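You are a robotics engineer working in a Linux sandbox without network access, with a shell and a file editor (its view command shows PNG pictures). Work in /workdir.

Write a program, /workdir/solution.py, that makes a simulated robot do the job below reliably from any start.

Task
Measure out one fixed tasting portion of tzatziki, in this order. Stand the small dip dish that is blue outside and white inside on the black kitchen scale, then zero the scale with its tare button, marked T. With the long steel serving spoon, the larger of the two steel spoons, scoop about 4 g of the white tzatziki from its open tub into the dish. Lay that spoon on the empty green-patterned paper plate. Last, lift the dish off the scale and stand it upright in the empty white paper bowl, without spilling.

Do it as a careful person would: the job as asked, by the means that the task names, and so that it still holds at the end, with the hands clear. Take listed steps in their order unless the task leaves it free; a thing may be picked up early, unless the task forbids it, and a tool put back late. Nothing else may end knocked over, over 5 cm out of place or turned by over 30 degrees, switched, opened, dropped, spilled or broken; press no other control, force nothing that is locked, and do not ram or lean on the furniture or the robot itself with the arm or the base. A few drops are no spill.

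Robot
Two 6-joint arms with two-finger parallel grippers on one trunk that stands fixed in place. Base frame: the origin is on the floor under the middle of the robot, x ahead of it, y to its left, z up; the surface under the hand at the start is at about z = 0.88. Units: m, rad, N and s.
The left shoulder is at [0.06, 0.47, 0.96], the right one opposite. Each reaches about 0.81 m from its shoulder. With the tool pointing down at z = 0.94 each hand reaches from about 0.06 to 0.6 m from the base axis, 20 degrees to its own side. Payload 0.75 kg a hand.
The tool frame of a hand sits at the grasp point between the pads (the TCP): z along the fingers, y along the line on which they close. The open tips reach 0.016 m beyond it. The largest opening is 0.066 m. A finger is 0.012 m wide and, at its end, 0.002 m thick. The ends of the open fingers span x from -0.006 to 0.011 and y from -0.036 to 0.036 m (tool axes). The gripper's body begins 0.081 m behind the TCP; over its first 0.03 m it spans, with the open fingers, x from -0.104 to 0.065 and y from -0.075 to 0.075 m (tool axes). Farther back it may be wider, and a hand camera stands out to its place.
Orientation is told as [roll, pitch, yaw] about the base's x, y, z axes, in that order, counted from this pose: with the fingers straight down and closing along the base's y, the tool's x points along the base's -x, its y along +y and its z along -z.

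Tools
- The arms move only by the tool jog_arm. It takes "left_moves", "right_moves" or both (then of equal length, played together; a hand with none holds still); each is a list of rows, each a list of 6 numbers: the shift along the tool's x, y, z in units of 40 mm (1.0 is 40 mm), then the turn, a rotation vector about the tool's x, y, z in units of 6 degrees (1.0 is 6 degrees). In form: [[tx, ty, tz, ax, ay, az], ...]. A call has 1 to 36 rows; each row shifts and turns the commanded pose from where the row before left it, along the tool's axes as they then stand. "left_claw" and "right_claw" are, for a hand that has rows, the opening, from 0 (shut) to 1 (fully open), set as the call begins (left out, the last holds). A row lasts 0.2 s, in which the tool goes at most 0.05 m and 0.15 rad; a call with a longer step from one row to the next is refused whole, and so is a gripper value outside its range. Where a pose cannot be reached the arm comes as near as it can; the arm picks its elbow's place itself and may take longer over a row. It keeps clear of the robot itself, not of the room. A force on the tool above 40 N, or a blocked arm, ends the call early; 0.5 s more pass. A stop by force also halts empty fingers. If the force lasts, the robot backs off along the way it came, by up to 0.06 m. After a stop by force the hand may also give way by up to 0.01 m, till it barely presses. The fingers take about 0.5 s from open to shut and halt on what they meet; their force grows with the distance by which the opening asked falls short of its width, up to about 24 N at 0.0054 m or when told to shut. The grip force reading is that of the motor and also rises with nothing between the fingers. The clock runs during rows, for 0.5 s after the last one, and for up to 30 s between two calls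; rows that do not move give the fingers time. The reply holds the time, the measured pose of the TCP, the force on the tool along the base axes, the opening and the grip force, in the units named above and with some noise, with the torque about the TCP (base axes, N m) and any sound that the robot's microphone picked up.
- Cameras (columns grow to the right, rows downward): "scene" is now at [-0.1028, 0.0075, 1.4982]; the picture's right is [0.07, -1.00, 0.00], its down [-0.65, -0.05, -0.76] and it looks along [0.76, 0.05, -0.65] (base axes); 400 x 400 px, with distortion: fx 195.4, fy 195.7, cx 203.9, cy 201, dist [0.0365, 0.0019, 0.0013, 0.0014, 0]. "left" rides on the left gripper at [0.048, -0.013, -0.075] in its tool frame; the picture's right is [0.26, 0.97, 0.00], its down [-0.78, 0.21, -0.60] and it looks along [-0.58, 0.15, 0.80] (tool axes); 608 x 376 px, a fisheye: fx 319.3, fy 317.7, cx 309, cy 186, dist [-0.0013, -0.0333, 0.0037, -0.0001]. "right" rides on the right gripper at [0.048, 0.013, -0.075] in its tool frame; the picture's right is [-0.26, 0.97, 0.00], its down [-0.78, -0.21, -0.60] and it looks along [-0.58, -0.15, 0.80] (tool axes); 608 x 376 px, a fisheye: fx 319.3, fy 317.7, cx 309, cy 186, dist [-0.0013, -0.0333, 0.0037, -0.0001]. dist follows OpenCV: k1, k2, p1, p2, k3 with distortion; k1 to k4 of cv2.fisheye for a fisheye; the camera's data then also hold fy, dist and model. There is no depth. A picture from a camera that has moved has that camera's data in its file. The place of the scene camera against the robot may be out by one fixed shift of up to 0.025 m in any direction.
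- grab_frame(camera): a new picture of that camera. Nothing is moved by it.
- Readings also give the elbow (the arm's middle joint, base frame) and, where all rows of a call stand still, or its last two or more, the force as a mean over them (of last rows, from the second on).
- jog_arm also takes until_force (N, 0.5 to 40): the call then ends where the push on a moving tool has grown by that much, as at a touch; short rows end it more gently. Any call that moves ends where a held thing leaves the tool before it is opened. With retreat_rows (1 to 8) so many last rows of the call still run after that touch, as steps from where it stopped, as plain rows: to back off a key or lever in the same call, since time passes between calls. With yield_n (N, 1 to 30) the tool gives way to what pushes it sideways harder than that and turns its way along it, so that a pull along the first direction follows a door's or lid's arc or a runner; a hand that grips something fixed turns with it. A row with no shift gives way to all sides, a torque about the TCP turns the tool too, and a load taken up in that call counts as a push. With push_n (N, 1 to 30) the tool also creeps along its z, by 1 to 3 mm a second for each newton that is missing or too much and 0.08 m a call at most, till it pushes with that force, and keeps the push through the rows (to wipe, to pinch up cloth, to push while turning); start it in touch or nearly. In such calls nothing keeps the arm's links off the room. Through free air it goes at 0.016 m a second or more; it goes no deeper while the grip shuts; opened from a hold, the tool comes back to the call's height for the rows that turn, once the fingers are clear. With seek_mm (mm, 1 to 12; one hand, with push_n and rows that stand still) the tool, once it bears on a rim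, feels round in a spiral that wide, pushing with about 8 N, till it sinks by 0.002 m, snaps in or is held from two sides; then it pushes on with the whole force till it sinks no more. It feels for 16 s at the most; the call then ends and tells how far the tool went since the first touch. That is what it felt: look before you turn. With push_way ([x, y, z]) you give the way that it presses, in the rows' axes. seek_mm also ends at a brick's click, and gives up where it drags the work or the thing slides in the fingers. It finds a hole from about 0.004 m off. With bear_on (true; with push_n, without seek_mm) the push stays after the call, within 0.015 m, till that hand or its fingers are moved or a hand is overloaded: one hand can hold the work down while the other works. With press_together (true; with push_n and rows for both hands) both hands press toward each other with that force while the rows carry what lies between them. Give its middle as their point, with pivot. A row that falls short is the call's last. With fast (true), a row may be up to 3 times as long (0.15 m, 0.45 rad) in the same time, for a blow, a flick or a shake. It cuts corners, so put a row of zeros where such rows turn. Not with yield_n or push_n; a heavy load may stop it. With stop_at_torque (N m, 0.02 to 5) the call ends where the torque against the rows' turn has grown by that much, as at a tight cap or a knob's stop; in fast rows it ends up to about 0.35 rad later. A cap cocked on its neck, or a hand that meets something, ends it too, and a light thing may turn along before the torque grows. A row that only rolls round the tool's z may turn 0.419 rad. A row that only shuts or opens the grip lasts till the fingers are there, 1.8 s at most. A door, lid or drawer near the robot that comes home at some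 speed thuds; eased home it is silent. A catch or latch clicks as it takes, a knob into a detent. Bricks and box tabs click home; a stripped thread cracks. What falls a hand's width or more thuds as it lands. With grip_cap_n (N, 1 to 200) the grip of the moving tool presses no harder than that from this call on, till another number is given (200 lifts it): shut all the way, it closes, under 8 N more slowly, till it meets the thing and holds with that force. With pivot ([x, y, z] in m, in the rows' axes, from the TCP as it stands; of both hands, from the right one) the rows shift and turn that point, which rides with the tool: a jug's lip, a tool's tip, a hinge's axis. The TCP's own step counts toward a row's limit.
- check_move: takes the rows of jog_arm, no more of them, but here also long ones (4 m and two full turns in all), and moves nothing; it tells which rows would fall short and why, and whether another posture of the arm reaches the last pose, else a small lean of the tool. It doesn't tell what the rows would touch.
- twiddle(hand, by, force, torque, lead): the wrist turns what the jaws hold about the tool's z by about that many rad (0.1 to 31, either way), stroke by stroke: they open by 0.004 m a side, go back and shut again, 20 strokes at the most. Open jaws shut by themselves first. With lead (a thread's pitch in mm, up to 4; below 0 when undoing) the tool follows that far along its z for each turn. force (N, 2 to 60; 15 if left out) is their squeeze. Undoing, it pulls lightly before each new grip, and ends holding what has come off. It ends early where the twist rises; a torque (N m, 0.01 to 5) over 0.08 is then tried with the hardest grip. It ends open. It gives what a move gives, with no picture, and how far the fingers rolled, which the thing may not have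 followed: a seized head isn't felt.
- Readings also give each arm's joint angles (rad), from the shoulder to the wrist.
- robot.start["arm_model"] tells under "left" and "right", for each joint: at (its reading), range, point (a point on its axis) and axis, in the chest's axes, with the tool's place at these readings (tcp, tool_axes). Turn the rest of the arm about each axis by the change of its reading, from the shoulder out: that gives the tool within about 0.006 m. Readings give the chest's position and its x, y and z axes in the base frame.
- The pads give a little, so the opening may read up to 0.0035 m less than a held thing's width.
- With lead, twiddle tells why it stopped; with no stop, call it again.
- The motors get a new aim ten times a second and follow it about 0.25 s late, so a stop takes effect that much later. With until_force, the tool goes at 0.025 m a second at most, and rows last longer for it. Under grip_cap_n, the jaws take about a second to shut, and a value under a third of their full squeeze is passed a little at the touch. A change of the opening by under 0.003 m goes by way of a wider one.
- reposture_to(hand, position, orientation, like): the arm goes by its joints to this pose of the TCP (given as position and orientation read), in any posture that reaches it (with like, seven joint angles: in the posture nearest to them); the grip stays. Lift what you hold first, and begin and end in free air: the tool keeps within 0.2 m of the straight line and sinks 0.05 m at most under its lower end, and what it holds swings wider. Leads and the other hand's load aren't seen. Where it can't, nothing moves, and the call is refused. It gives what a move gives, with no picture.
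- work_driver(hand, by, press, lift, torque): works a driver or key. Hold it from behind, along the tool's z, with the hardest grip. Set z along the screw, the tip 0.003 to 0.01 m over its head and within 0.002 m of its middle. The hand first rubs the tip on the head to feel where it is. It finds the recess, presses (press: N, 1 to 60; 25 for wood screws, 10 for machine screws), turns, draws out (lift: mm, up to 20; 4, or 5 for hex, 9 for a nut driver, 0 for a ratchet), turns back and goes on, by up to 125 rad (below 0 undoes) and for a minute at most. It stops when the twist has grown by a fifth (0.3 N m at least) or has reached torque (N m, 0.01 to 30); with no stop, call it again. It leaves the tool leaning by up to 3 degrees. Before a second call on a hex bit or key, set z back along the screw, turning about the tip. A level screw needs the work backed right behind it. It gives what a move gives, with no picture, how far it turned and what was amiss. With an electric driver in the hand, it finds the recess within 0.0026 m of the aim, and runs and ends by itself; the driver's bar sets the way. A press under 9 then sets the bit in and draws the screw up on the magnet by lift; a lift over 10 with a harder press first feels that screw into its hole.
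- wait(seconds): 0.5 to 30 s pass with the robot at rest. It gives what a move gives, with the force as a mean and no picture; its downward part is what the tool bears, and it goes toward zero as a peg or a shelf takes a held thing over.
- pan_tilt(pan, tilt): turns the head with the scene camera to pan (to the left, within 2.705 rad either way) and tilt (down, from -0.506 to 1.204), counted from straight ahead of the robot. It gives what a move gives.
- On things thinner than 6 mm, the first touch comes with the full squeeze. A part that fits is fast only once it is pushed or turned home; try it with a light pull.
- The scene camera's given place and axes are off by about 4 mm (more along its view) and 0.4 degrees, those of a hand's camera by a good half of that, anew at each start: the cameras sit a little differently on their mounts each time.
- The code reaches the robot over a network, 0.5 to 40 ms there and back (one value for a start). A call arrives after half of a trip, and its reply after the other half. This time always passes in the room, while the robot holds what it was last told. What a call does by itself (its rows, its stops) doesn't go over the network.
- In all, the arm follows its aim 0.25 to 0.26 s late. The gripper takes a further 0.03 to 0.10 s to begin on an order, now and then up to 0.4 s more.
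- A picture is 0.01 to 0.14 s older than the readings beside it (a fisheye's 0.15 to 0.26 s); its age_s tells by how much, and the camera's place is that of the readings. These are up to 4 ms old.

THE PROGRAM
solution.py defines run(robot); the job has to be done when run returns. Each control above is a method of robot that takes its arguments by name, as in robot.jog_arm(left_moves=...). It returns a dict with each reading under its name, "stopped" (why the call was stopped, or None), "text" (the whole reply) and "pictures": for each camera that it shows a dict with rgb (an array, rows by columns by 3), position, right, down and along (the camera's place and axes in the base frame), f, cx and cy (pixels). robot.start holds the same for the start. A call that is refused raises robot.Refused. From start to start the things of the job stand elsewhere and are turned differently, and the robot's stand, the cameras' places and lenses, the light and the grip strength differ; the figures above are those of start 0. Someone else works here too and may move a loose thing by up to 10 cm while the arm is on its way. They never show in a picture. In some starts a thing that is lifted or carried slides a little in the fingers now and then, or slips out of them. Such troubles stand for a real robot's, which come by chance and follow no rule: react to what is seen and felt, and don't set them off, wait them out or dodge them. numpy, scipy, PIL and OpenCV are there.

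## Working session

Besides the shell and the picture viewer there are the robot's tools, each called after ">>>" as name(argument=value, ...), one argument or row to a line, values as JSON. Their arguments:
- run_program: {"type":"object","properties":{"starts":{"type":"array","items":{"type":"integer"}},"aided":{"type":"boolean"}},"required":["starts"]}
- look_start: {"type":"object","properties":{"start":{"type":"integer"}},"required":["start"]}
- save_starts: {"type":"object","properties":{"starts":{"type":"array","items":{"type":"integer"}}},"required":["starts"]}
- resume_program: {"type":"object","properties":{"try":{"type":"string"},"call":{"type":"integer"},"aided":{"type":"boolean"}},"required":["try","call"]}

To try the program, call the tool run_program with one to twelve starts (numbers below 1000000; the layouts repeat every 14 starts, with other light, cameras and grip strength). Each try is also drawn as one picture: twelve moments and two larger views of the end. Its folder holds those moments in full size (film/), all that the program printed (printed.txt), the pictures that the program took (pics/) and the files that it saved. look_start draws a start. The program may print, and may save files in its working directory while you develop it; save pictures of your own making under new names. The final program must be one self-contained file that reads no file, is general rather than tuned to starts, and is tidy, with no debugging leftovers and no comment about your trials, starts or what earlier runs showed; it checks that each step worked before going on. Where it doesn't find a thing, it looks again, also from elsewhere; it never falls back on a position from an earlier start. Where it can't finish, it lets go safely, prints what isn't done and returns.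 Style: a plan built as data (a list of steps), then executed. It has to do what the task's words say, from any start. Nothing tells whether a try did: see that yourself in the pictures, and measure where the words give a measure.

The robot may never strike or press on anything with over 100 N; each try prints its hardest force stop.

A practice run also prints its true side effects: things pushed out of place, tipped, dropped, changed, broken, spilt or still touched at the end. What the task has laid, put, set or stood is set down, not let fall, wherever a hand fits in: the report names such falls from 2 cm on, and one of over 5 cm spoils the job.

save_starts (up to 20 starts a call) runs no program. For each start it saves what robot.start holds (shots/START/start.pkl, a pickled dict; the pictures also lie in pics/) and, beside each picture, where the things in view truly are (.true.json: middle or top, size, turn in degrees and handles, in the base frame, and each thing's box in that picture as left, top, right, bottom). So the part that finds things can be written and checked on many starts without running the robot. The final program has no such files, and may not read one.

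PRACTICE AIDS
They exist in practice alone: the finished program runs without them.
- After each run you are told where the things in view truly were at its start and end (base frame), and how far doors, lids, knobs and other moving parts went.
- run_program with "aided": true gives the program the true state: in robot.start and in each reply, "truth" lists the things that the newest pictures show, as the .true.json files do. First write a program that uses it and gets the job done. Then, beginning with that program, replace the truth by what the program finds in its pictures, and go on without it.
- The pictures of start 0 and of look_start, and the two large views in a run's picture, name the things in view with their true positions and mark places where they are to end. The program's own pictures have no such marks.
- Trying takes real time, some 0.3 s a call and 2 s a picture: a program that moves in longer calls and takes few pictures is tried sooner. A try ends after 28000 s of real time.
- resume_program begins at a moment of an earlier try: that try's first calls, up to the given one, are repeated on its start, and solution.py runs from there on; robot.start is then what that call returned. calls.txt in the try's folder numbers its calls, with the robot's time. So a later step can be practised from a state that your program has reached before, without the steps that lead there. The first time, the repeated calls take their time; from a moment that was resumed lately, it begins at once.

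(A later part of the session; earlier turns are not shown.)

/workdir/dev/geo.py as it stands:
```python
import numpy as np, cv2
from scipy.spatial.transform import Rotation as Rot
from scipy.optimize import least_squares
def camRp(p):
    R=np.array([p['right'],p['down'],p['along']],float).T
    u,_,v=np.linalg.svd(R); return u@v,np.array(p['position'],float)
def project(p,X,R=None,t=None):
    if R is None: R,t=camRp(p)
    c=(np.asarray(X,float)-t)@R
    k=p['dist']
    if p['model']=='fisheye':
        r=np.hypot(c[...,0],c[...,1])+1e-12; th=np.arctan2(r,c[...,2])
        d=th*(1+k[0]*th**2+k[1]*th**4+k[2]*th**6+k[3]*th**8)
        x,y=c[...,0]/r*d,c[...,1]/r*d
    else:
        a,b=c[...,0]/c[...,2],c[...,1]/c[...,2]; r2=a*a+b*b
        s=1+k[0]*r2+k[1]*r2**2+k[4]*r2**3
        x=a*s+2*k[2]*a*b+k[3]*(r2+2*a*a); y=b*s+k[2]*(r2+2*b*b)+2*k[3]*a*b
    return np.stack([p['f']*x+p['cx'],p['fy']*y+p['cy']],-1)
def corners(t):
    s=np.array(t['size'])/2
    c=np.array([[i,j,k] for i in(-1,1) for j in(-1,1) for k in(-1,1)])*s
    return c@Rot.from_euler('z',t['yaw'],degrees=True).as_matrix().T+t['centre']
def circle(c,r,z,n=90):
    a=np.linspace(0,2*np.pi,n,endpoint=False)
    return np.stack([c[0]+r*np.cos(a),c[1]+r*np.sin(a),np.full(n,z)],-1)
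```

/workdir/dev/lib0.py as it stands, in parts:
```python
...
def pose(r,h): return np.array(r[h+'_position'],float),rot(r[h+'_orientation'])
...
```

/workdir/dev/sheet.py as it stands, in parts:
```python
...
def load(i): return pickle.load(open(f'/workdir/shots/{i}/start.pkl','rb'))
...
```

>>> run_program(
  starts=[0,1,2],
  aided=true,
)

```text
start 0: the program ran to its end; ended at 67 s after 61 calls; force stops 0; side effects: none; picture: runs/003_start0/film.png
truly, at the start (base frame, m): dip dish middle [0.316, -0.06, 0.895], turned 111.0 degrees; kitchen scale pan top [0.548, -0.15, 0.898], turned -90.0 degrees; kitchen scale tare button middle [0.444, -0.205, 0.899], slid to -0.0 (shut 0.0, open 0.002); serving spoon middle [0.365, 0.133, 0.89], turned 0.0 degrees; tzatziki tub middle [0.544, 0.027, 0.914], turned -4.0 degrees; paper plate middle [0.368, 0.309, 0.891], turned 1.0 degrees; paper bowl middle [0.36, -0.29, 0.901], turned -90.0 degrees; kitchen scale middle [0.53, -0.15, 0.889], turned -90.0 degrees
truly, at the end (base frame, m): dip dish middle [0.316, -0.06, 0.895], turned 111.0 degrees; kitchen scale pan top [0.548, -0.15, 0.898], turned -90.0 degrees; kitchen scale tare button middle [0.444, -0.205, 0.899], slid to -0.0 (shut 0.0, open 0.002); serving spoon middle [0.365, 0.133, 0.89], turned 0.0 degrees; tzatziki tub middle [0.544, 0.027, 0.914], turned -4.0 degrees; paper plate middle [0.368, 0.309, 0.891], turned 1.0 degrees; paper bowl middle [0.359, -0.287, 0.901], turned -95.0 degrees; kitchen scale middle [0.53, -0.15, 0.889], turned -90.0 degrees
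truly, parts that move: kitchen scale tare button slides from 0 (shut) to 2 (open) mm: -0 at the start, -0 to -0 on the way, -0 at the end
.5] deg [-0.6  1.6  0. ] F [1.4, 1.0, -6.8] w 0.066 0.1
right t 23.2 to [ 0.43 -0.25  1.02] err mm [ 0.1  1.2 -8.4] deg [-0.2  1.2  0.1] F [14.5, 7.7, 2.4] w 0.066 0.1
right t 25.0 to [ 0.53 -0.15  1.05] err mm [-33.1 -32.9  -9.9] deg [ 10.5 -13.2   4.7] F [-19.0, -12.7, -8.1] w 0.066 0.1
right t 28.1 to [ 0.28 -0.29  1.08] err mm [-20.1 -50.4 -93.5] deg [ 10.3 -12.9   4.8] F [9.5, 6.8, 3.1] w 0.066 0.1
right t 29.6 to [ 0.36 -0.29  1.08] err mm [-22.3 -46.2 -74.5] deg [ 10.7 -14.    4.4] F [-12.2, -2.6, -4.2] w 0.066 0.1
right t 32.2 to [ 0.424 -0.073  1.05 ] err mm [-39.1 -45.4 -19.5] deg [ 10.3 -13.    4.3] F [-8.3, -11.4, -2.2] w 0.066 0.1
right t 34.4 to [ 0.276 -0.06   1.05 ] err mm [-29.1 -49.4 -62.7] deg [  9.3 -13.5   4.8] F [6.5, 14.3, 1.0] w 0.066 0.1
right t 37.3 to [ 0.25 -0.38  1.1 ] err mm [ -14.2  -53.8 -119.3] deg [ 11.  -13.6   4.6] F [12.3, 2.0, 2.9] w 0.066 0.1
left t 39.9 to [0.315 0.133 1.1  ] err mm [-1.9  3.4  1.9] deg [-0.5  0.1 -0.1] F [-10.8, 16.4, -11.9] w 0.066 0.0
left t 41.7 to [0.315 0.133 1.   ] err mm [-0.5 -1.1  3.8] deg [-0.5  0.1  0. ] F [6.7, -6.7, 6.2] w 0.066 0.0
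left t 43.3 to [0.265 0.133 1.   ] err mm [-2.6  0.1  3.3] deg [-0.5 -0.7 -0.1] F [-9.2, 9.1, -4.5] w 0.066 0.1
left t 45.8 to [0.315 0.133 0.95 ] err mm [ 0.6  0.5 -4.7] deg [0.8 0.5 0.3] F [8.4, -16.1, 0.2] w 0.066 0.0
left t 47.8 to [0.415 0.133 0.95 ] err mm [-3.2  1.9  3.5] deg [-0.6 -0.2 -0.1] F [-16.1, 14.1, -5.1] w 0.066 0.0
left t 51.6 to [0.445 0.213 0.95 ] err mm [-1.1 -0.  -3.5] deg [-0.1  0.3 -0.2] F [-6.0, 0.9, -3.7] w 0.066 0.1
left t 53.3 to [0.325 0.213 0.95 ] err mm [ 2.1  2.3 -4. ] deg [ 0.1  0.4 -0.4] F [13.8, -5.4, -0.5] w 0.066 0.1
left t 55.9 to [0.365 0.133 1.05 ] err mm [-0.2  3.   1.5] deg [-0.4  0.1 -0. ] F [-11.9, 13.9, -9.1] w 0.066 0.1
left t 57.5 to [0.444 0.127 1.05 ] err mm [-2.3  0.3  2.7] deg [-0.3  0.1  0. ] F [-18.0, 15.8, -11.7] w 0.066 0.1
left t 58.7 to [0.494 0.077 1.02 ] err mm [-21.   23.1  13.9] deg [-3.3 -2.7  0. ] F [-11.8, 11.7, -5.2] w 0.066 0.1
left t 59.6 to [0.524 0.047 1.   ] err mm [-50.4  51.9  26.4] deg [-13.6 -12.9   0.1] F [-7.0, 7.6, -4.9] w 0.066 0.2
left t 62.1 to [0.444 0.127 1.   ] err mm [-49.2  44.6 -12.6] deg [-13.2 -12.5  -0.2] F [11.3, -11.0, 1.1] w 0.066 0.2
left t 64.3 to [ 0.43 -0.03  1.05] err mm [-65.3  66.2  28.1] deg [-13.7 -13.6   0.2] F [-8.1, 13.4, -6.5] w 0.066 0.2
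left t 67.3 to [0.315 0.133 1.1  ] err mm [-66.9  64.5 -45.8] deg [-13.6 -13.6  -0.7] F [5.7, -12.3, 4.9] w 0.066 0.1

start 1: the program ran to its end; ended at 68 s after 61 calls; force stops 0; side effects: none; picture: runs/003_start1/film.png
truly, at the start (base frame, m): dip dish middle [0.302, -0.028, 0.895], turned 179.0 degrees; kitchen scale pan top [0.498, -0.15, 0.898], turned -90.0 degrees; kitchen scale tare button middle [0.394, -0.205, 0.899], slid to -0.0 (shut 0.0, open 0.002); serving spoon middle [0.315, 0.133, 0.89], turned 0.0 degrees; tzatziki tub middle [0.496, 0.02, 0.914], turned 97.0 degrees; paper plate middle [0.371, 0.425, 0.891], turned -17.0 degrees; paper bowl middle [0.31, -0.29, 0.901], turned -90.0 degrees; kitchen scale middle [0.48, -0.15, 0.889], turned -90.0 degrees
truly, at the end (base frame, m): dip dish middle [0.302, -0.028, 0.895], turned 179.0 degrees; kitchen scale pan top [0.498, -0.15, 0.898], turned -90.0 degrees; kitchen scale tare button middle [0.394, -0.205, 0.899], slid to -0.0 (shut 0.0, open 0.002); serving spoon middle [0.315, 0.133, 0.89], turned 0.0 degrees; tzatziki tub middle [0.496, 0.02, 0.914], turned 97.0 degrees; paper plate middle [0.371, 0.425, 0.891], turned -17.0 degrees; paper bowl middle [0.307, -0.286, 0.901], turned -97.0 degrees; kitchen scale middle [0.48, -0.15, 0.889], turned -90.0 degrees
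truly, parts that move: kitchen scale tare button slides from 0 (shut) to 2 (open) mm: -0 at the start, -0 to -0 on the way, -0 at the end
deg [-0.4  1.3  0.1] F [-0.9, 0.8, -8.2] w 0.0661 0.1
right t 23.0 to [ 0.38 -0.25  1.02] err mm [ 0.3  1.5 -5.6] deg [-0.3  1.1  0.3] F [10.9, 7.9, 3.3] w 0.0661 0.1
right t 25.1 to [ 0.48 -0.15  1.05] err mm [ -7.8 -12.5  -3.6] deg [  8.8 -11.4   2.3] F [-15.4, -12.1, -20.2] w 0.0661 0.1
right t 28.3 to [ 0.23 -0.29  1.08] err mm [-14.2 -33.6 -53.4] deg [ 6.3 -7.3  2.4] F [7.9, 4.3, 6.2] w 0.0661 0.1
right t 29.9 to [ 0.31 -0.29  1.08] err mm [-16.6 -30.  -42.5] deg [ 6.5 -7.8  2.4] F [-9.8, -3.1, -6.1] w 0.0661 0.0
right t 32.4 to [ 0.376 -0.08   1.05 ] err mm [-23.8 -27.7 -11.9] deg [ 6.1 -7.2  2.4] F [-7.9, -11.2, -4.2] w 0.0661 0.1
right t 34.6 to [ 0.262 -0.028  1.05 ] err mm [-24.7 -33.  -21.8] deg [ 6.1 -7.9  2.9] F [-5.9, -14.3, -6.2] w 0.0661 0.0
right t 37.8 to [ 0.25 -0.38  1.1 ] err mm [ -7.6 -31.8 -59.8] deg [ 6.6 -7.5  2.9] F [9.5, 4.8, 5.3] w 0.0661 0.0
left t 40.3 to [0.265 0.133 1.1  ] err mm [-2.1  3.2  3.6] deg [-0.2 -0.3 -0.1] F [-8.7, 15.1, -11.5] w 0.0661 0.1
left t 42.1 to [0.265 0.133 1.   ] err mm [-1.2 -0.3  8.2] deg [-0.7 -0.6 -0.1] F [1.4, -1.9, 7.1] w 0.0661 0.0
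left t 43.7 to [0.215 0.133 1.   ] err mm [-1.   1.7  5.8] deg [-0.6 -0.8  0. ] F [-5.4, 5.2, 0.0] w 0.0661 0.1
left t 46.2 to [0.265 0.133 0.95 ] err mm [ 0.8 -0.3 -2.6] deg [ 0.4 -0.1  0. ] F [4.4, -11.7, 1.1] w 0.0661 0.0
left t 48.2 to [0.365 0.133 0.95 ] err mm [-2.   0.5  2.8] deg [-0.3 -0.3  0.1] F [-13.2, 14.2, -4.2] w 0.0661 0.1
left t 52.0 to [0.395 0.213 0.95 ] err mm [ 1.8 -1.1 -1.3] deg [-0.4 -0.2  0.1] F [8.2, -5.3, 1.4] w 0.0661 0.1
left t 53.7 to [0.275 0.213 0.95 ] err mm [ 3.1 -0.4 -3.7] deg [-0.1  0.4  0.1] F [13.2, -7.9, -0.3] w 0.0661 0.0
left t 56.3 to [0.315 0.133 1.05 ] err mm [-0.5  2.1  2.2] deg [-0.5 -0.3  0.1] F [-8.8, 14.0, -9.0] w 0.0661 0.1
left t 57.9 to [0.396 0.12  1.05 ] err mm [-4.5  3.6  4.9] deg [-0.3 -0.3  0.1] F [-14.3, 15.4, -10.4] w 0.0661 0.0
left t 59.1 to [0.446 0.07  1.02 ] err mm [-7.6  3.2  3.5] deg [-0.9 -0.5  0.2] F [-11.0, 9.8, -4.6] w 0.0661 0.0
left t 59.9 to [0.476 0.04  1.   ] err mm [-37.7  33.4  23.2] deg [-11.3 -11.    0.2] F [-10.3, 8.2, -2.8] w 0.0661 0.0
left t 62.4 to [0.396 0.12  1.   ] err mm [-30.4  31.9 -15.4] deg [-10.2 -10.    0.3] F [12.1, -10.7, -0.2] w 0.0661 0.1
left t 64.6 to [ 0.38 -0.03  1.05] err mm [-42.4  44.1  18.6] deg [-11.1 -11.    0.1] F [-6.9, 16.4, -6.5] w 0.0661 0.0
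left t 67.5 to [0.265 0.133 1.1  ] err mm [-47.4  45.3 -42.9] deg [-10.8 -11.2  -0.3] F [5.5, -13.2, 3.7] w 0.0661 0.0

start 2: the program ran to its end; ended at 69 s after 61 calls; force stops 1, the hardest at 40 N; side effects: none; picture: runs/003_start2/film.png
truly, at the start (base frame, m): dip dish middle [0.287, -0.058, 0.895], turned 33.0 degrees; kitchen scale pan top [0.498, -0.2, 0.898], turned -90.0 degrees; kitchen scale tare button middle [0.394, -0.255, 0.899], slid to -0.0 (shut 0.0, open 0.002); serving spoon middle [0.315, 0.083, 0.89], turned 0.0 degrees; tzatziki tub middle [0.536, 0.029, 0.914], turned 83.0 degrees; paper plate middle [0.383, 0.314, 0.891], turned -82.0 degrees; paper bowl middle [0.31, -0.34, 0.901], turned -90.0 degrees; kitchen scale middle [0.48, -0.2, 0.889], turned -90.0 degrees
truly, at the end (base frame, m): dip dish middle [0.287, -0.058, 0.895], turned 33.0 degrees; kitchen scale pan top [0.498, -0.2, 0.898], turned -90.0 degrees; kitchen scale tare button middle [0.394, -0.255, 0.899], slid to -0.0 (shut 0.0, open 0.002); serving spoon middle [0.315, 0.083, 0.89], turned 0.0 degrees; tzatziki tub middle [0.536, 0.029, 0.914], turned 83.0 degrees; paper plate middle [0.383, 0.314, 0.891], turned -82.0 degrees; paper bowl middle [0.307, -0.335, 0.901], turned -98.0 degrees; kitchen scale middle [0.48, -0.2, 0.889], turned -90.0 degrees
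truly, parts that move: kitchen scale tare button slides from 0 (shut) to 2 (open) mm: -0 at the start, -0 to -0 on the way, -0 at the end
g [-0.5  1.3 -0. ] F [-1.5, -0.3, -10.2] w 0.066 0.1
right t 23.7 to [ 0.38 -0.3   1.02] err mm [ 0.6  1.  -4. ] deg [-0.2  0.5  0.2] F [12.7, 6.4, 5.2] w 0.066 0.1
STOP stopped in row 9 (right hand): the force on the tool passed its limit at 40 N (the readings are from after the stop); the commanded pose is now the measured one
right t 29.2 to [ 0.23 -0.34  1.08] err mm [-0.7 -1.3  6. ] deg [ 1.1 -1.3  0. ] F [8.6, 7.1, 6.5] w 0.066 0.0
right t 30.7 to [ 0.31 -0.34  1.08] err mm [-6.9 -3.7  8.5] deg [ 1.  -1.7 -0.1] F [-12.1, -4.5, -9.5] w 0.066 0.2
right t 33.6 to [ 0.416 -0.071  1.05 ] err mm [-4.4 -1.8 15.8] deg [ 0.7 -1.3 -0.2] F [-15.5, -19.6, -11.6] w 0.066 0.0
right t 35.8 to [ 0.247 -0.058  1.05 ] err mm [-0.2  2.1  0.8] deg [-0.4 -1.4  0.1] F [6.7, 13.4, 1.5] w 0.066 0.0
right t 38.7 to [ 0.25 -0.38  1.1 ] err mm [-3.2 -1.6  6.5] deg [ 1.1 -1.6  0. ] F [8.7, 5.3, 6.9] w 0.066 0.0
left t 41.5 to [0.265 0.083 1.1  ] err mm [1.7 2.8 1.7] deg [-0.5  0.1  0.2] F [-7.7, 19.2, -13.5] w 0.066 0.0
left t 43.2 to [0.265 0.083 1.   ] err mm [ 1.9 -0.5 -3.2] deg [0.4 0.5 0.3] F [7.5, -14.1, 6.3] w 0.066 0.1
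left t 44.8 to [0.215 0.083 1.   ] err mm [1.  1.5 5.1] deg [-0.4 -0.7  0.5] F [-5.9, 8.8, -2.2] w 0.066 0.1
left t 47.3 to [0.265 0.083 0.95 ] err mm [ 2.4  0.6 -5.2] deg [0.8 0.4 0.5] F [4.4, -16.2, 1.0] w 0.066 0.0
left t 49.2 to [0.365 0.083 0.95 ] err mm [-0.7  0.3  2.8] deg [-0.3 -0.   0.1] F [-14.9, 17.5, -5.3] w 0.066 0.1
left t 53.0 to [0.395 0.163 0.95 ] err mm [ 2.9 -0.6 -5.9] deg [-0.   0.9  0. ] F [11.9, -8.2, -1.1] w 0.066 0.0
left t 54.7 to [0.275 0.163 0.95 ] err mm [ 3.2  0.7 -3.4] deg [ 0.3  0.9 -0. ] F [12.0, -9.0, 0.0] w 0.066 0.1
left t 57.2 to [0.315 0.083 1.05 ] err mm [1.8 0.9 2.1] deg [-0.1  0.3  0.1] F [-10.1, 16.0, -10.3] w 0.066 0.1
left t 59.2 to [0.436 0.129 1.05 ] err mm [-0.5  2.9  0.4] deg [-0.3  0.3  0.4] F [-17.6, 14.4, -11.2] w 0.066 0.0
left t 60.5 to [0.486 0.079 1.02 ] err mm [-15.4  19.6   9.9] deg [-2.9 -2.1  0.3] F [-13.8, 13.5, -7.0] w 0.066 0.1
left t 61.3 to [0.516 0.049 1.   ] err mm [-45.4  49.5  30. ] deg [-13.5 -12.8   0.3] F [-12.5, 13.3, -5.2] w 0.066 0.1
left t 63.8 to [0.436 0.129 1.   ] err mm [-42.1  39.9 -14.4] deg [-12.6 -11.7   0.3] F [10.7, -11.7, 0.6] w 0.066 0.0
left t 66.3 to [ 0.38 -0.08  1.05] err mm [-57.1  61.7  24.2] deg [-13.  -13.    0.6] F [-5.3, 14.6, -6.1] w 0.066 0.1
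left t 69.3 to [0.265 0.083 1.1  ] err mm [-59.8  58.8 -42.6] deg [-12.4 -13.1   0.2] F [4.9, -10.6, 1.6] w 0.066 0.1
```

```bash
cd /workdir; ls runs/003_start0; head -12 runs/003_start0/printed.txt; python3 - <<'E'
import pickle,numpy as np,cv2
L=pickle.load(open('/workdir/runs/003_start0/log.pkl','rb'))
ims=[list(d['pictures'].values())[0]['rgb'] for d in L[1:]]
print(len(ims))
R=[ims[i] for i in [0,1,2,3,4,5,6,7,8]]
cv2.imwrite('/workdir/view/a.png',np.vstack([np.hstack(R[i:i+3]) for i in (0,3,6)])[...,::-1])
R=[ims[i] for i in [17,18,19,20,21,22,24,25,26]]
cv2.imwrite('/workdir/view/b.png',np.vstack([np.hstack(R[i:i+3]) for i in (0,3,6)])[...,::-1])
E
```

```text
calls.txt
film
film.png
log.pkl
pics
printed.txt
solution.py
left t 2.5 to [0.25 0.35 1.1 ] err mm [ 1.8  1.1 -3.1] deg [-0.6  0.1  0. ] F [9.7, -8.1, 6.9] w 0.066 0.0
right t 4.3 to [ 0.276 -0.06   1.05 ] err mm [-1.2 -1.6  2.4] deg [ 0.  -0.1  0.1] F [-7.8, -16.7, -7.8] w 0.066 0.1
right t 5.8 to [ 0.276 -0.09   0.98 ] err mm [ -1.3   3.1 -13.2] deg [-1.5  0.5  0. ] F [8.8, 17.8, 2.2] w 0.066 0.0
right t 7.2 to [ 0.316 -0.1    0.94 ] err mm [-2.3  0.9  6.2] deg [ 0.4 -0.6  0. ] F [-0.4, 1.2, 5.9] w 0.066 0.0
right t 9.6 to [ 0.316 -0.1    0.98 ] err mm [-0.9 -0.5 -8.7] deg [-1.   0.4 -0.3] F [-1.8, -3.6, -6.4] w 0.066 0.0
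right t 12.0 to [ 0.276 -0.06   0.98 ] err mm [ 0.6 -1.3  3.2] deg [ 0.3 -0.4 -0.3] F [-8.1, -15.6, -4.9] w 0.066 0.0
right t 15.7 to [ 0.41 -0.15  1.05] err mm [-2.2  0.   3.1] deg [ 0.3 -0.3  0.2] F [-15.7, -12.9, -9.0] w 0.066 0.1
right t 17.5 to [ 0.41 -0.2   0.97] err mm [ -1.6   1.5 -13.5] deg [-0.9  1.2  0. ] F [15.2, 12.7, 0.9] w 0.066 0.1
right t 18.9 to [ 0.445 -0.205  0.93 ] err mm [-3.1 -1.   2.7] deg [0.1 0.  0. ] F [-13.5, -7.6, -0.8] w 0.066 0.2
right t 21.2 to [ 0.43 -0.25  1.05] err mm [  0.9   1.7 -12.5] deg [-0.6  1.6  0. ] F [1.4, 1.0, -6.8] w 0.066 0.1
right t 23.2 to [ 0.43 -0.25  1.02] err mm [ 0.1  1.2 -8.4] deg [-0.2  1.2  0.1] F [14.5, 7.7, 2.4] w 0.066 0.1
right t 25.0 to [ 0.53 -0.15  1.05] err mm [-33.1 -32.9  -9.9] deg [ 10.5 -13.2   4.7] F [-19.0, -12.7, -8.1] w 0.066 0.1
30
```

View /workdir/view/a.png

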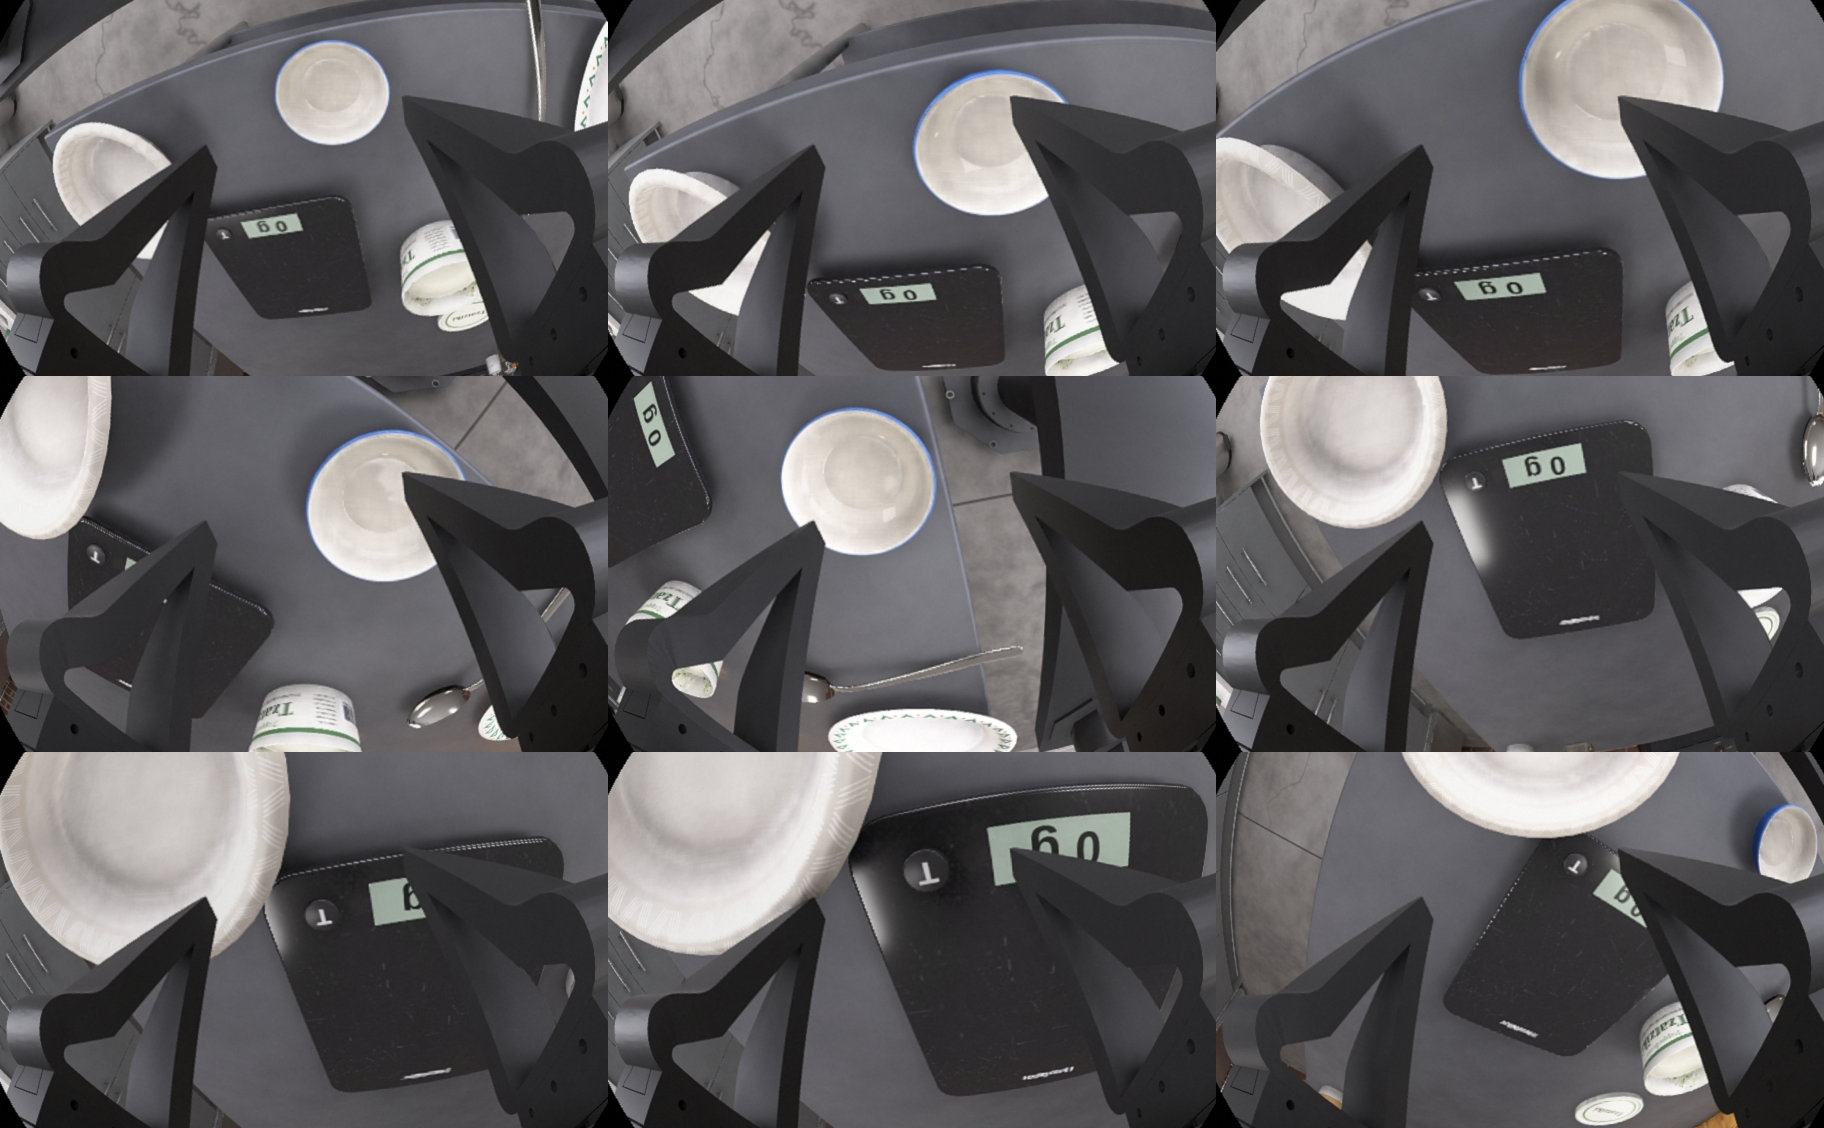

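View /workdir/view/b.png

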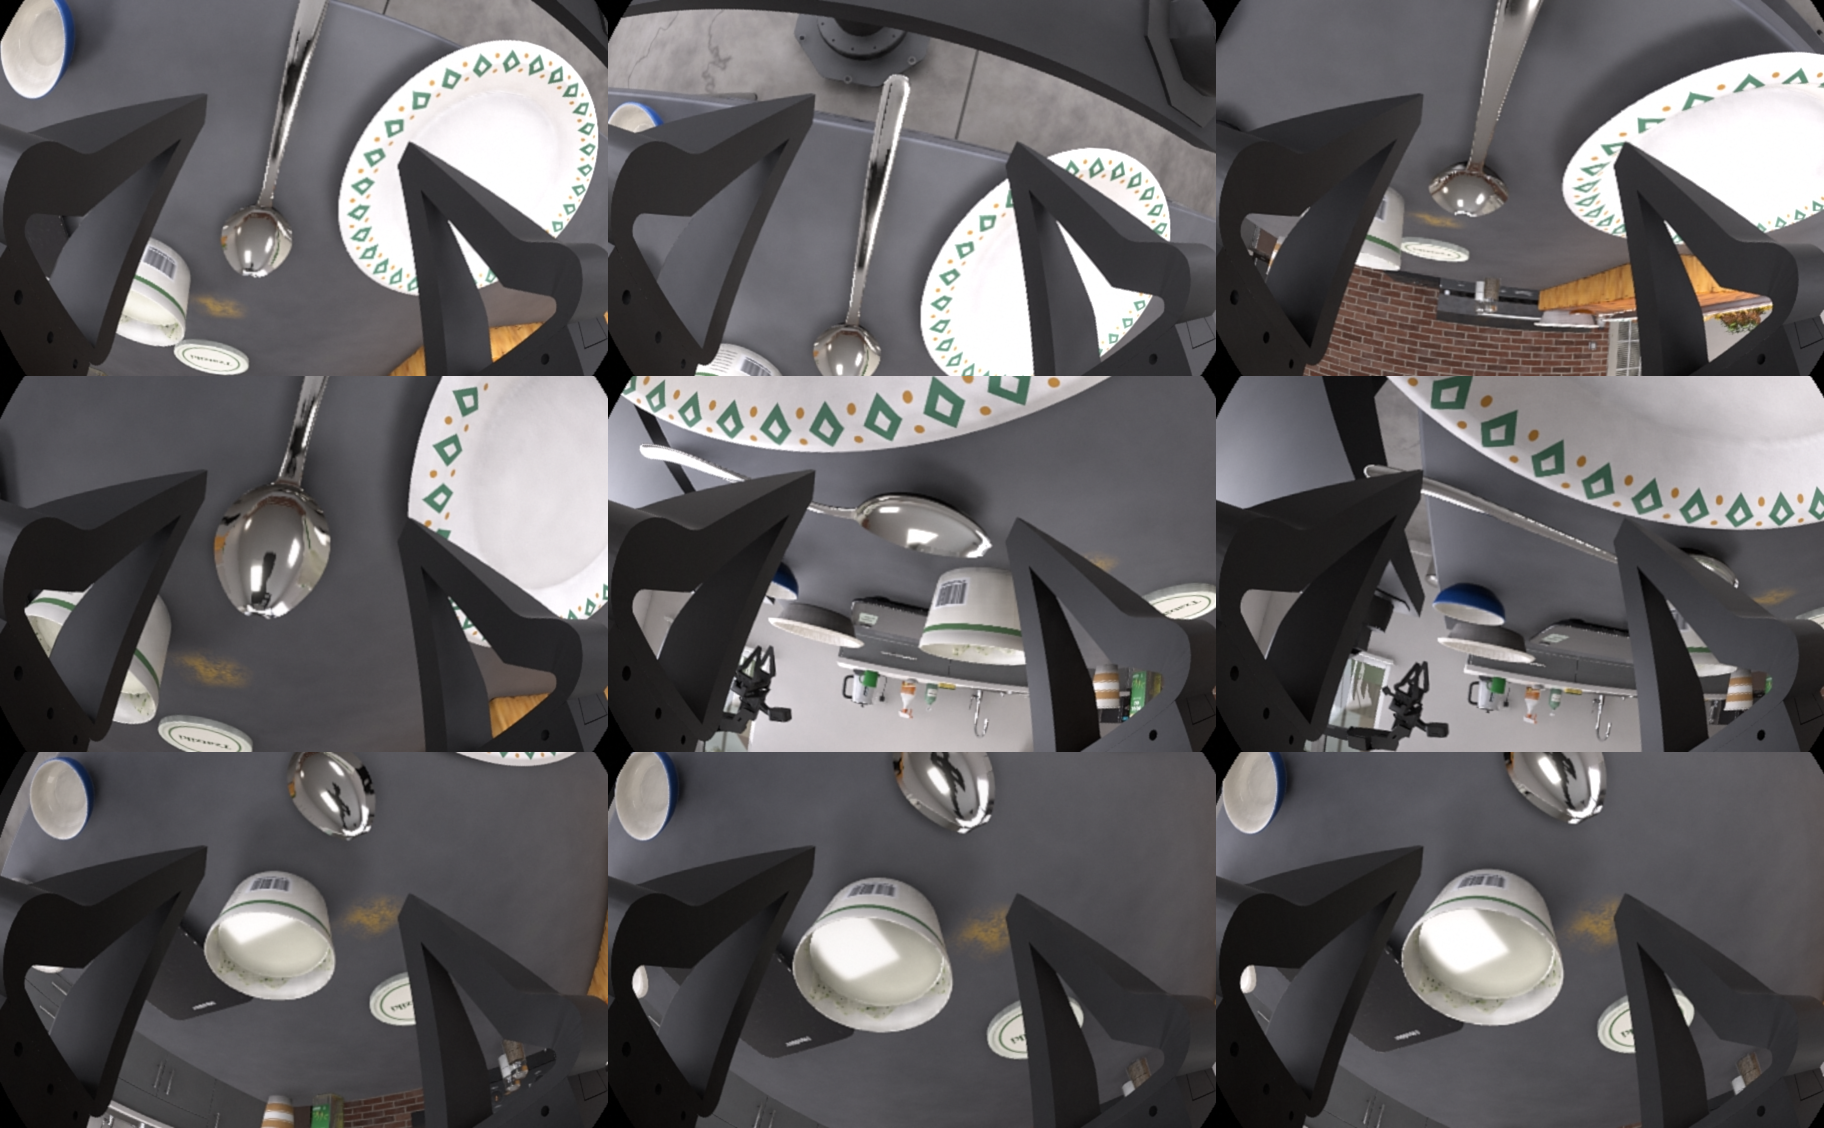

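```bash
cd /workdir; cat > dev/kin.py <<'E'
class Chain:
    def __init__(s,model,chest):
        use=[i for i,a in enumerate(model['axis']) if np.linalg.norm(a)>.5]
        s.use=use
        s.at=np.array(model['at'])[use]; s.range=np.array(model['range'])[use]
        s.point=np.array(model['point'])[use]+chest
        a=np.array(model['axis'])[use]; s.axis=a/np.linalg.norm(a,axis=1)[:,None]
        s.tcp=np.array(model['tcp'])+chest
        u,_,v=np.linalg.svd(np.array(model['tool_axes']).T); s.R=u@v
    def fk(s,q):
        R=np.eye(3); t=np.zeros(3); P=[];A=[]
        for p,a,d in zip(s.point,s.axis,q-s.at):
            P.append(R@p+t); A.append(R@a)
            Q=cv2.Rodrigues(a*d)[0]
            t=t+R@(p-Q@p); R=R@Q
        return R@s.tcp+t,R@s.R,np.array(P),np.array(A)
    def ik(s,p,R,q):
        q=np.array(q,float)
        for i in range(40):
            x,X,P,A=s.fk(q)
            e=np.r_[p-x,0.2*cv2.Rodrigues(R@X.T)[0].ravel()]
            if np.linalg.norm(e)<1e-4: break
            J=np.vstack([np.cross(A,x-P).T,0.2*A.T])
            d=np.linalg.solve(J.T@J+1e-5*np.eye(6),J.T@e)
            q=np.clip(q+d*min(1,0.4/np.abs(d).max()),s.range[:,0],s.range[:,1])
        return q,np.linalg.norm(e)
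E
cat > dev/fit.py <<'E'
import sys; sys.path.insert(0,'/workdir/dev')
from geo import *
import pickle
from scipy.ndimage import map_coordinates
def edges(p,R,t,X,search,gray=None,thr=6,minin=110):
    # X closed CCW curve seen from above; finds bright-inside edges
    q=project(p,X,R,t); tan=np.roll(q,-1,0)-np.roll(q,1,0); tan/=np.linalg.norm(tan,axis=1)[:,None]+1e-9
    n=np.stack([-tan[:,1],tan[:,0]],1)
    if np.mean(np.sum(n*(q-q.mean(0)),1))<0: n=-n
    s=np.arange(-search,search+.01,.5)
    S=q[:,None]+n[:,None]*s[None,:,None]
    H,W=gray.shape
    ok=(S[...,0].min(1)>2)&(S[...,0].max(1)<W-3)&(S[...,1].min(1)>2)&(S[...,1].max(1)<H-3)&(((X-t)@R)[:,2]>0.01)
    v=map_coordinates(gray,[S[...,1],S[...,0]],order=1)
    g=v[:,:-4]-v[:,4:]
    k=np.argmax(g,1); k=np.clip(k,1,g.shape[1]-2); i=np.arange(len(q))
    a,b,c=g[i,k-1],g[i,k],g[i,k+1]
    off=s[k+2]+.5*np.clip(.5*(a-c)/(a-2*b+c-1e-6),-1,1)
    out=v[i,np.minimum(k+8,v.shape[1]-1)]
    ok&=(b>thr*3)&(v[i,np.maximum(k-3,0)]>minin)&(out>55)
    return q+n*off[:,None],n,ok
E
python3 - <<'E'
import sys; sys.path.insert(0,'/workdir/dev')
from fit import *
exec(open('/workdir/dev/lib0.py').read()); exec(open('/workdir/dev/kin.py').read())
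np.set_printoptions(precision=3,suppress=True,linewidth=200)
L=pickle.load(open('/workdir/runs/003_start0/log.pkl','rb'))
for h in ['left','right']:
    c=Chain(L[0]['arm_model'][h],np.array(L[0]['chest position']))
    print(np.linalg.norm(c.point[2]-c.point[1]),np.linalg.norm(c.point[4]-c.point[2]),np.linalg.norm(c.tcp-c.point[4]))
    for d in L[1:]:
        if h in d['pictures']:
            q=np.array(d[h+'_joint angles'])[c.use]; x,X,P,A=c.fk(q); p,R=pose(d,h)
            cr,cp=camRp(d['pictures'][h])
            print(h,q,(x-p)*1000,np.degrees(Rot.from_matrix(X@R.T).as_rotvec()),np.linalg.norm(P[4]-P[1]).round(3),R.T@(cp-p))
E
```

```text
0.30583376203421364 0.3000902197673226 0.19972007911073938
left [0.918 0.222 1.141 0.009 1.773 0.918] [-0.031 -0.085 -0.165] [-0.046  0.041  0.06 ] 0.54 [ 0.048 -0.013 -0.076]
left [0.922 0.223 1.468 0.007 1.445 0.92 ] [ 0.292 -0.014 -0.087] [ 0.019 -0.042 -0.015] 0.487 [ 0.048 -0.013 -0.076]
left [0.895 0.253 1.464 0.267 1.634 0.88 ] [0.008 0.52  0.167] [0.055 0.044 0.021] 0.488 [ 0.048 -0.013 -0.075]
left [ 1.136  0.148  1.866 -0.571  0.99   1.424] [0.271 0.164 0.055] [-0.049  0.013  0.066] 0.407 [ 0.048 -0.013 -0.076]
left [0.759 0.466 1.265 0.007 1.4   0.754] [ 0.144 -0.477  0.202] [-0.131  0.008 -0.055] 0.521 [ 0.048 -0.013 -0.076]
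left [ 0.386  0.274  1.686  0.569  1.051 -1.442] [ 0.096  0.072 -0.292] [-0.085  0.055  0.078] 0.445 [ 0.047 -0.013 -0.075]
left [ 0.524 -0.042  2.11   0.593  0.897 -1.388] [-0.455 -0.214  0.024] [-0.001  0.065 -0.016] 0.349 [ 0.047 -0.013 -0.076]
left [ 0.831  0.197  1.356 -0.002  1.412  0.045] [ 0.361  0.296 -0.211] [ 0.061 -0.011  0.025] 0.507 [ 0.047 -0.013 -0.076]
left [ 0.726  0.44   0.986  0.014  1.541 -0.059] [ 0.303 -0.106  0.031] [ 0.052 -0.05  -0.021] 0.559 [ 0.047 -0.013 -0.076]
left [ 0.726  0.859  0.291  0.014  1.918 -0.056] [ 0.041 -0.23   0.433] [-0.07  -0.018 -0.062] 0.605 [ 0.047 -0.013 -0.076]
left [ 0.726  0.862  0.314  0.014  1.904 -0.056] [ 0.297  0.193 -0.19 ] [ 0.058  0.095 -0.047] 0.605 [ 0.048 -0.013 -0.077]
left [ 0.693 -0.077  2.143  0.321  0.25  -0.372] [0.118 0.018 0.561] [-0.055 -0.062  0.007] 0.341 [ 0.047 -0.013 -0.076]
left [ 0.983  0.079  1.646 -0.119  0.565  0.082] [-0.293 -0.072 -0.606] [ 0.034  0.015 -0.001] 0.454 [ 0.047 -0.013 -0.075]
left [ 1.011 -0.304  1.946 -0.079  1.173  1.016] [-0.278  0.342 -0.082] [ 0.035 -0.066  0.016] 0.388 [ 0.048 -0.013 -0.075]
0.3058883946801514 0.30004551321424555 0.199811461132739
right [ 1.087  0.367  1.093 -0.002  1.681  1.086] [ 0.311  0.085 -0.395] [-0.029 -0.046 -0.118] 0.546 [ 0.049  0.014 -0.075]
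right [ 1.063  0.318  1.452 -0.005  1.398  1.063] [-0.217  0.272  0.41 ] [ 0.024 -0.071 -0.001] 0.49 [ 0.048  0.013 -0.075]
right [ 0.972  0.344  1.485 -0.005  1.3    0.972] [ 0.711  0.211 -0.281] [ 0.033 -0.048  0.024] 0.484 [ 0.048  0.014 -0.075]
right [ 0.969  0.344  1.4   -0.003  1.417  0.188] [-0.427  0.333 -0.458] [0.025 0.009 0.033] 0.499 [ 0.048  0.014 -0.075]
right [ 1.086  0.367  1.323 -0.003  1.445 -0.482] [-0.551  0.338 -0.048] [0.01  0.077 0.089] 0.512 [ 0.046  0.013 -0.075]
right [0.744 0.408 1.025 0.    1.702 0.74 ] [-0.293 -0.113  0.04 ] [-0.037 -0.035  0.008] 0.555 [ 0.048  0.014 -0.075]
right [0.661 0.335 1.463 0.002 1.372 0.661] [-0.057 -0.061 -0.087] [-0.     0.107 -0.083] 0.488 [ 0.048  0.014 -0.075]
right [0.604 0.412 1.424 0.002 1.306 0.604] [-0.022  0.014 -0.118] [-0.042  0.04  -0.078] 0.495 [ 0.048  0.014 -0.075]
right [ 0.536  0.272  1.283  0.005  1.616 -0.25 ] [ 0.122 -0.046  0.472] [ 0.062 -0.054 -0.031] 0.519 [ 0.047  0.014 -0.075]
right [ 0.463 -0.037  1.862  0.22   0.848 -0.428] [0.003 0.199 0.171] [-0.009 -0.049 -0.009] 0.408 [ 0.048  0.014 -0.075]
right [ 0.571  0.792  0.4    0.03   2.007 -0.031] [-0.028  0.081 -0.226] [-0.007 -0.028  0.051] 0.603 [ 0.048  0.014 -0.075]
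right [ 0.531 -0.564  2.36   0.061  1.063  0.422] [0.139 0.273 0.279] [ 0.041 -0.047  0.05 ] 0.284 [ 0.048  0.014 -0.075]
right [ 0.326 -0.119  1.904  0.194  1.415  0.182] [-0.143  0.27  -0.213] [-0.014 -0.008 -0.082] 0.398 [ 0.048  0.014 -0.075]
right [ 0.845  0.112  1.602 -0.059  0.967  0.091] [ 0.001  0.002 -0.555] [0.057 0.049 0.032] 0.462 [ 0.048  0.013 -0.075]
right [ 1.161  0.024  1.815 -0.159  1.058  1.136] [-0.197 -0.037 -0.076] [0.004 0.006 0.081] 0.418 [ 0.049  0.014 -0.075]
```

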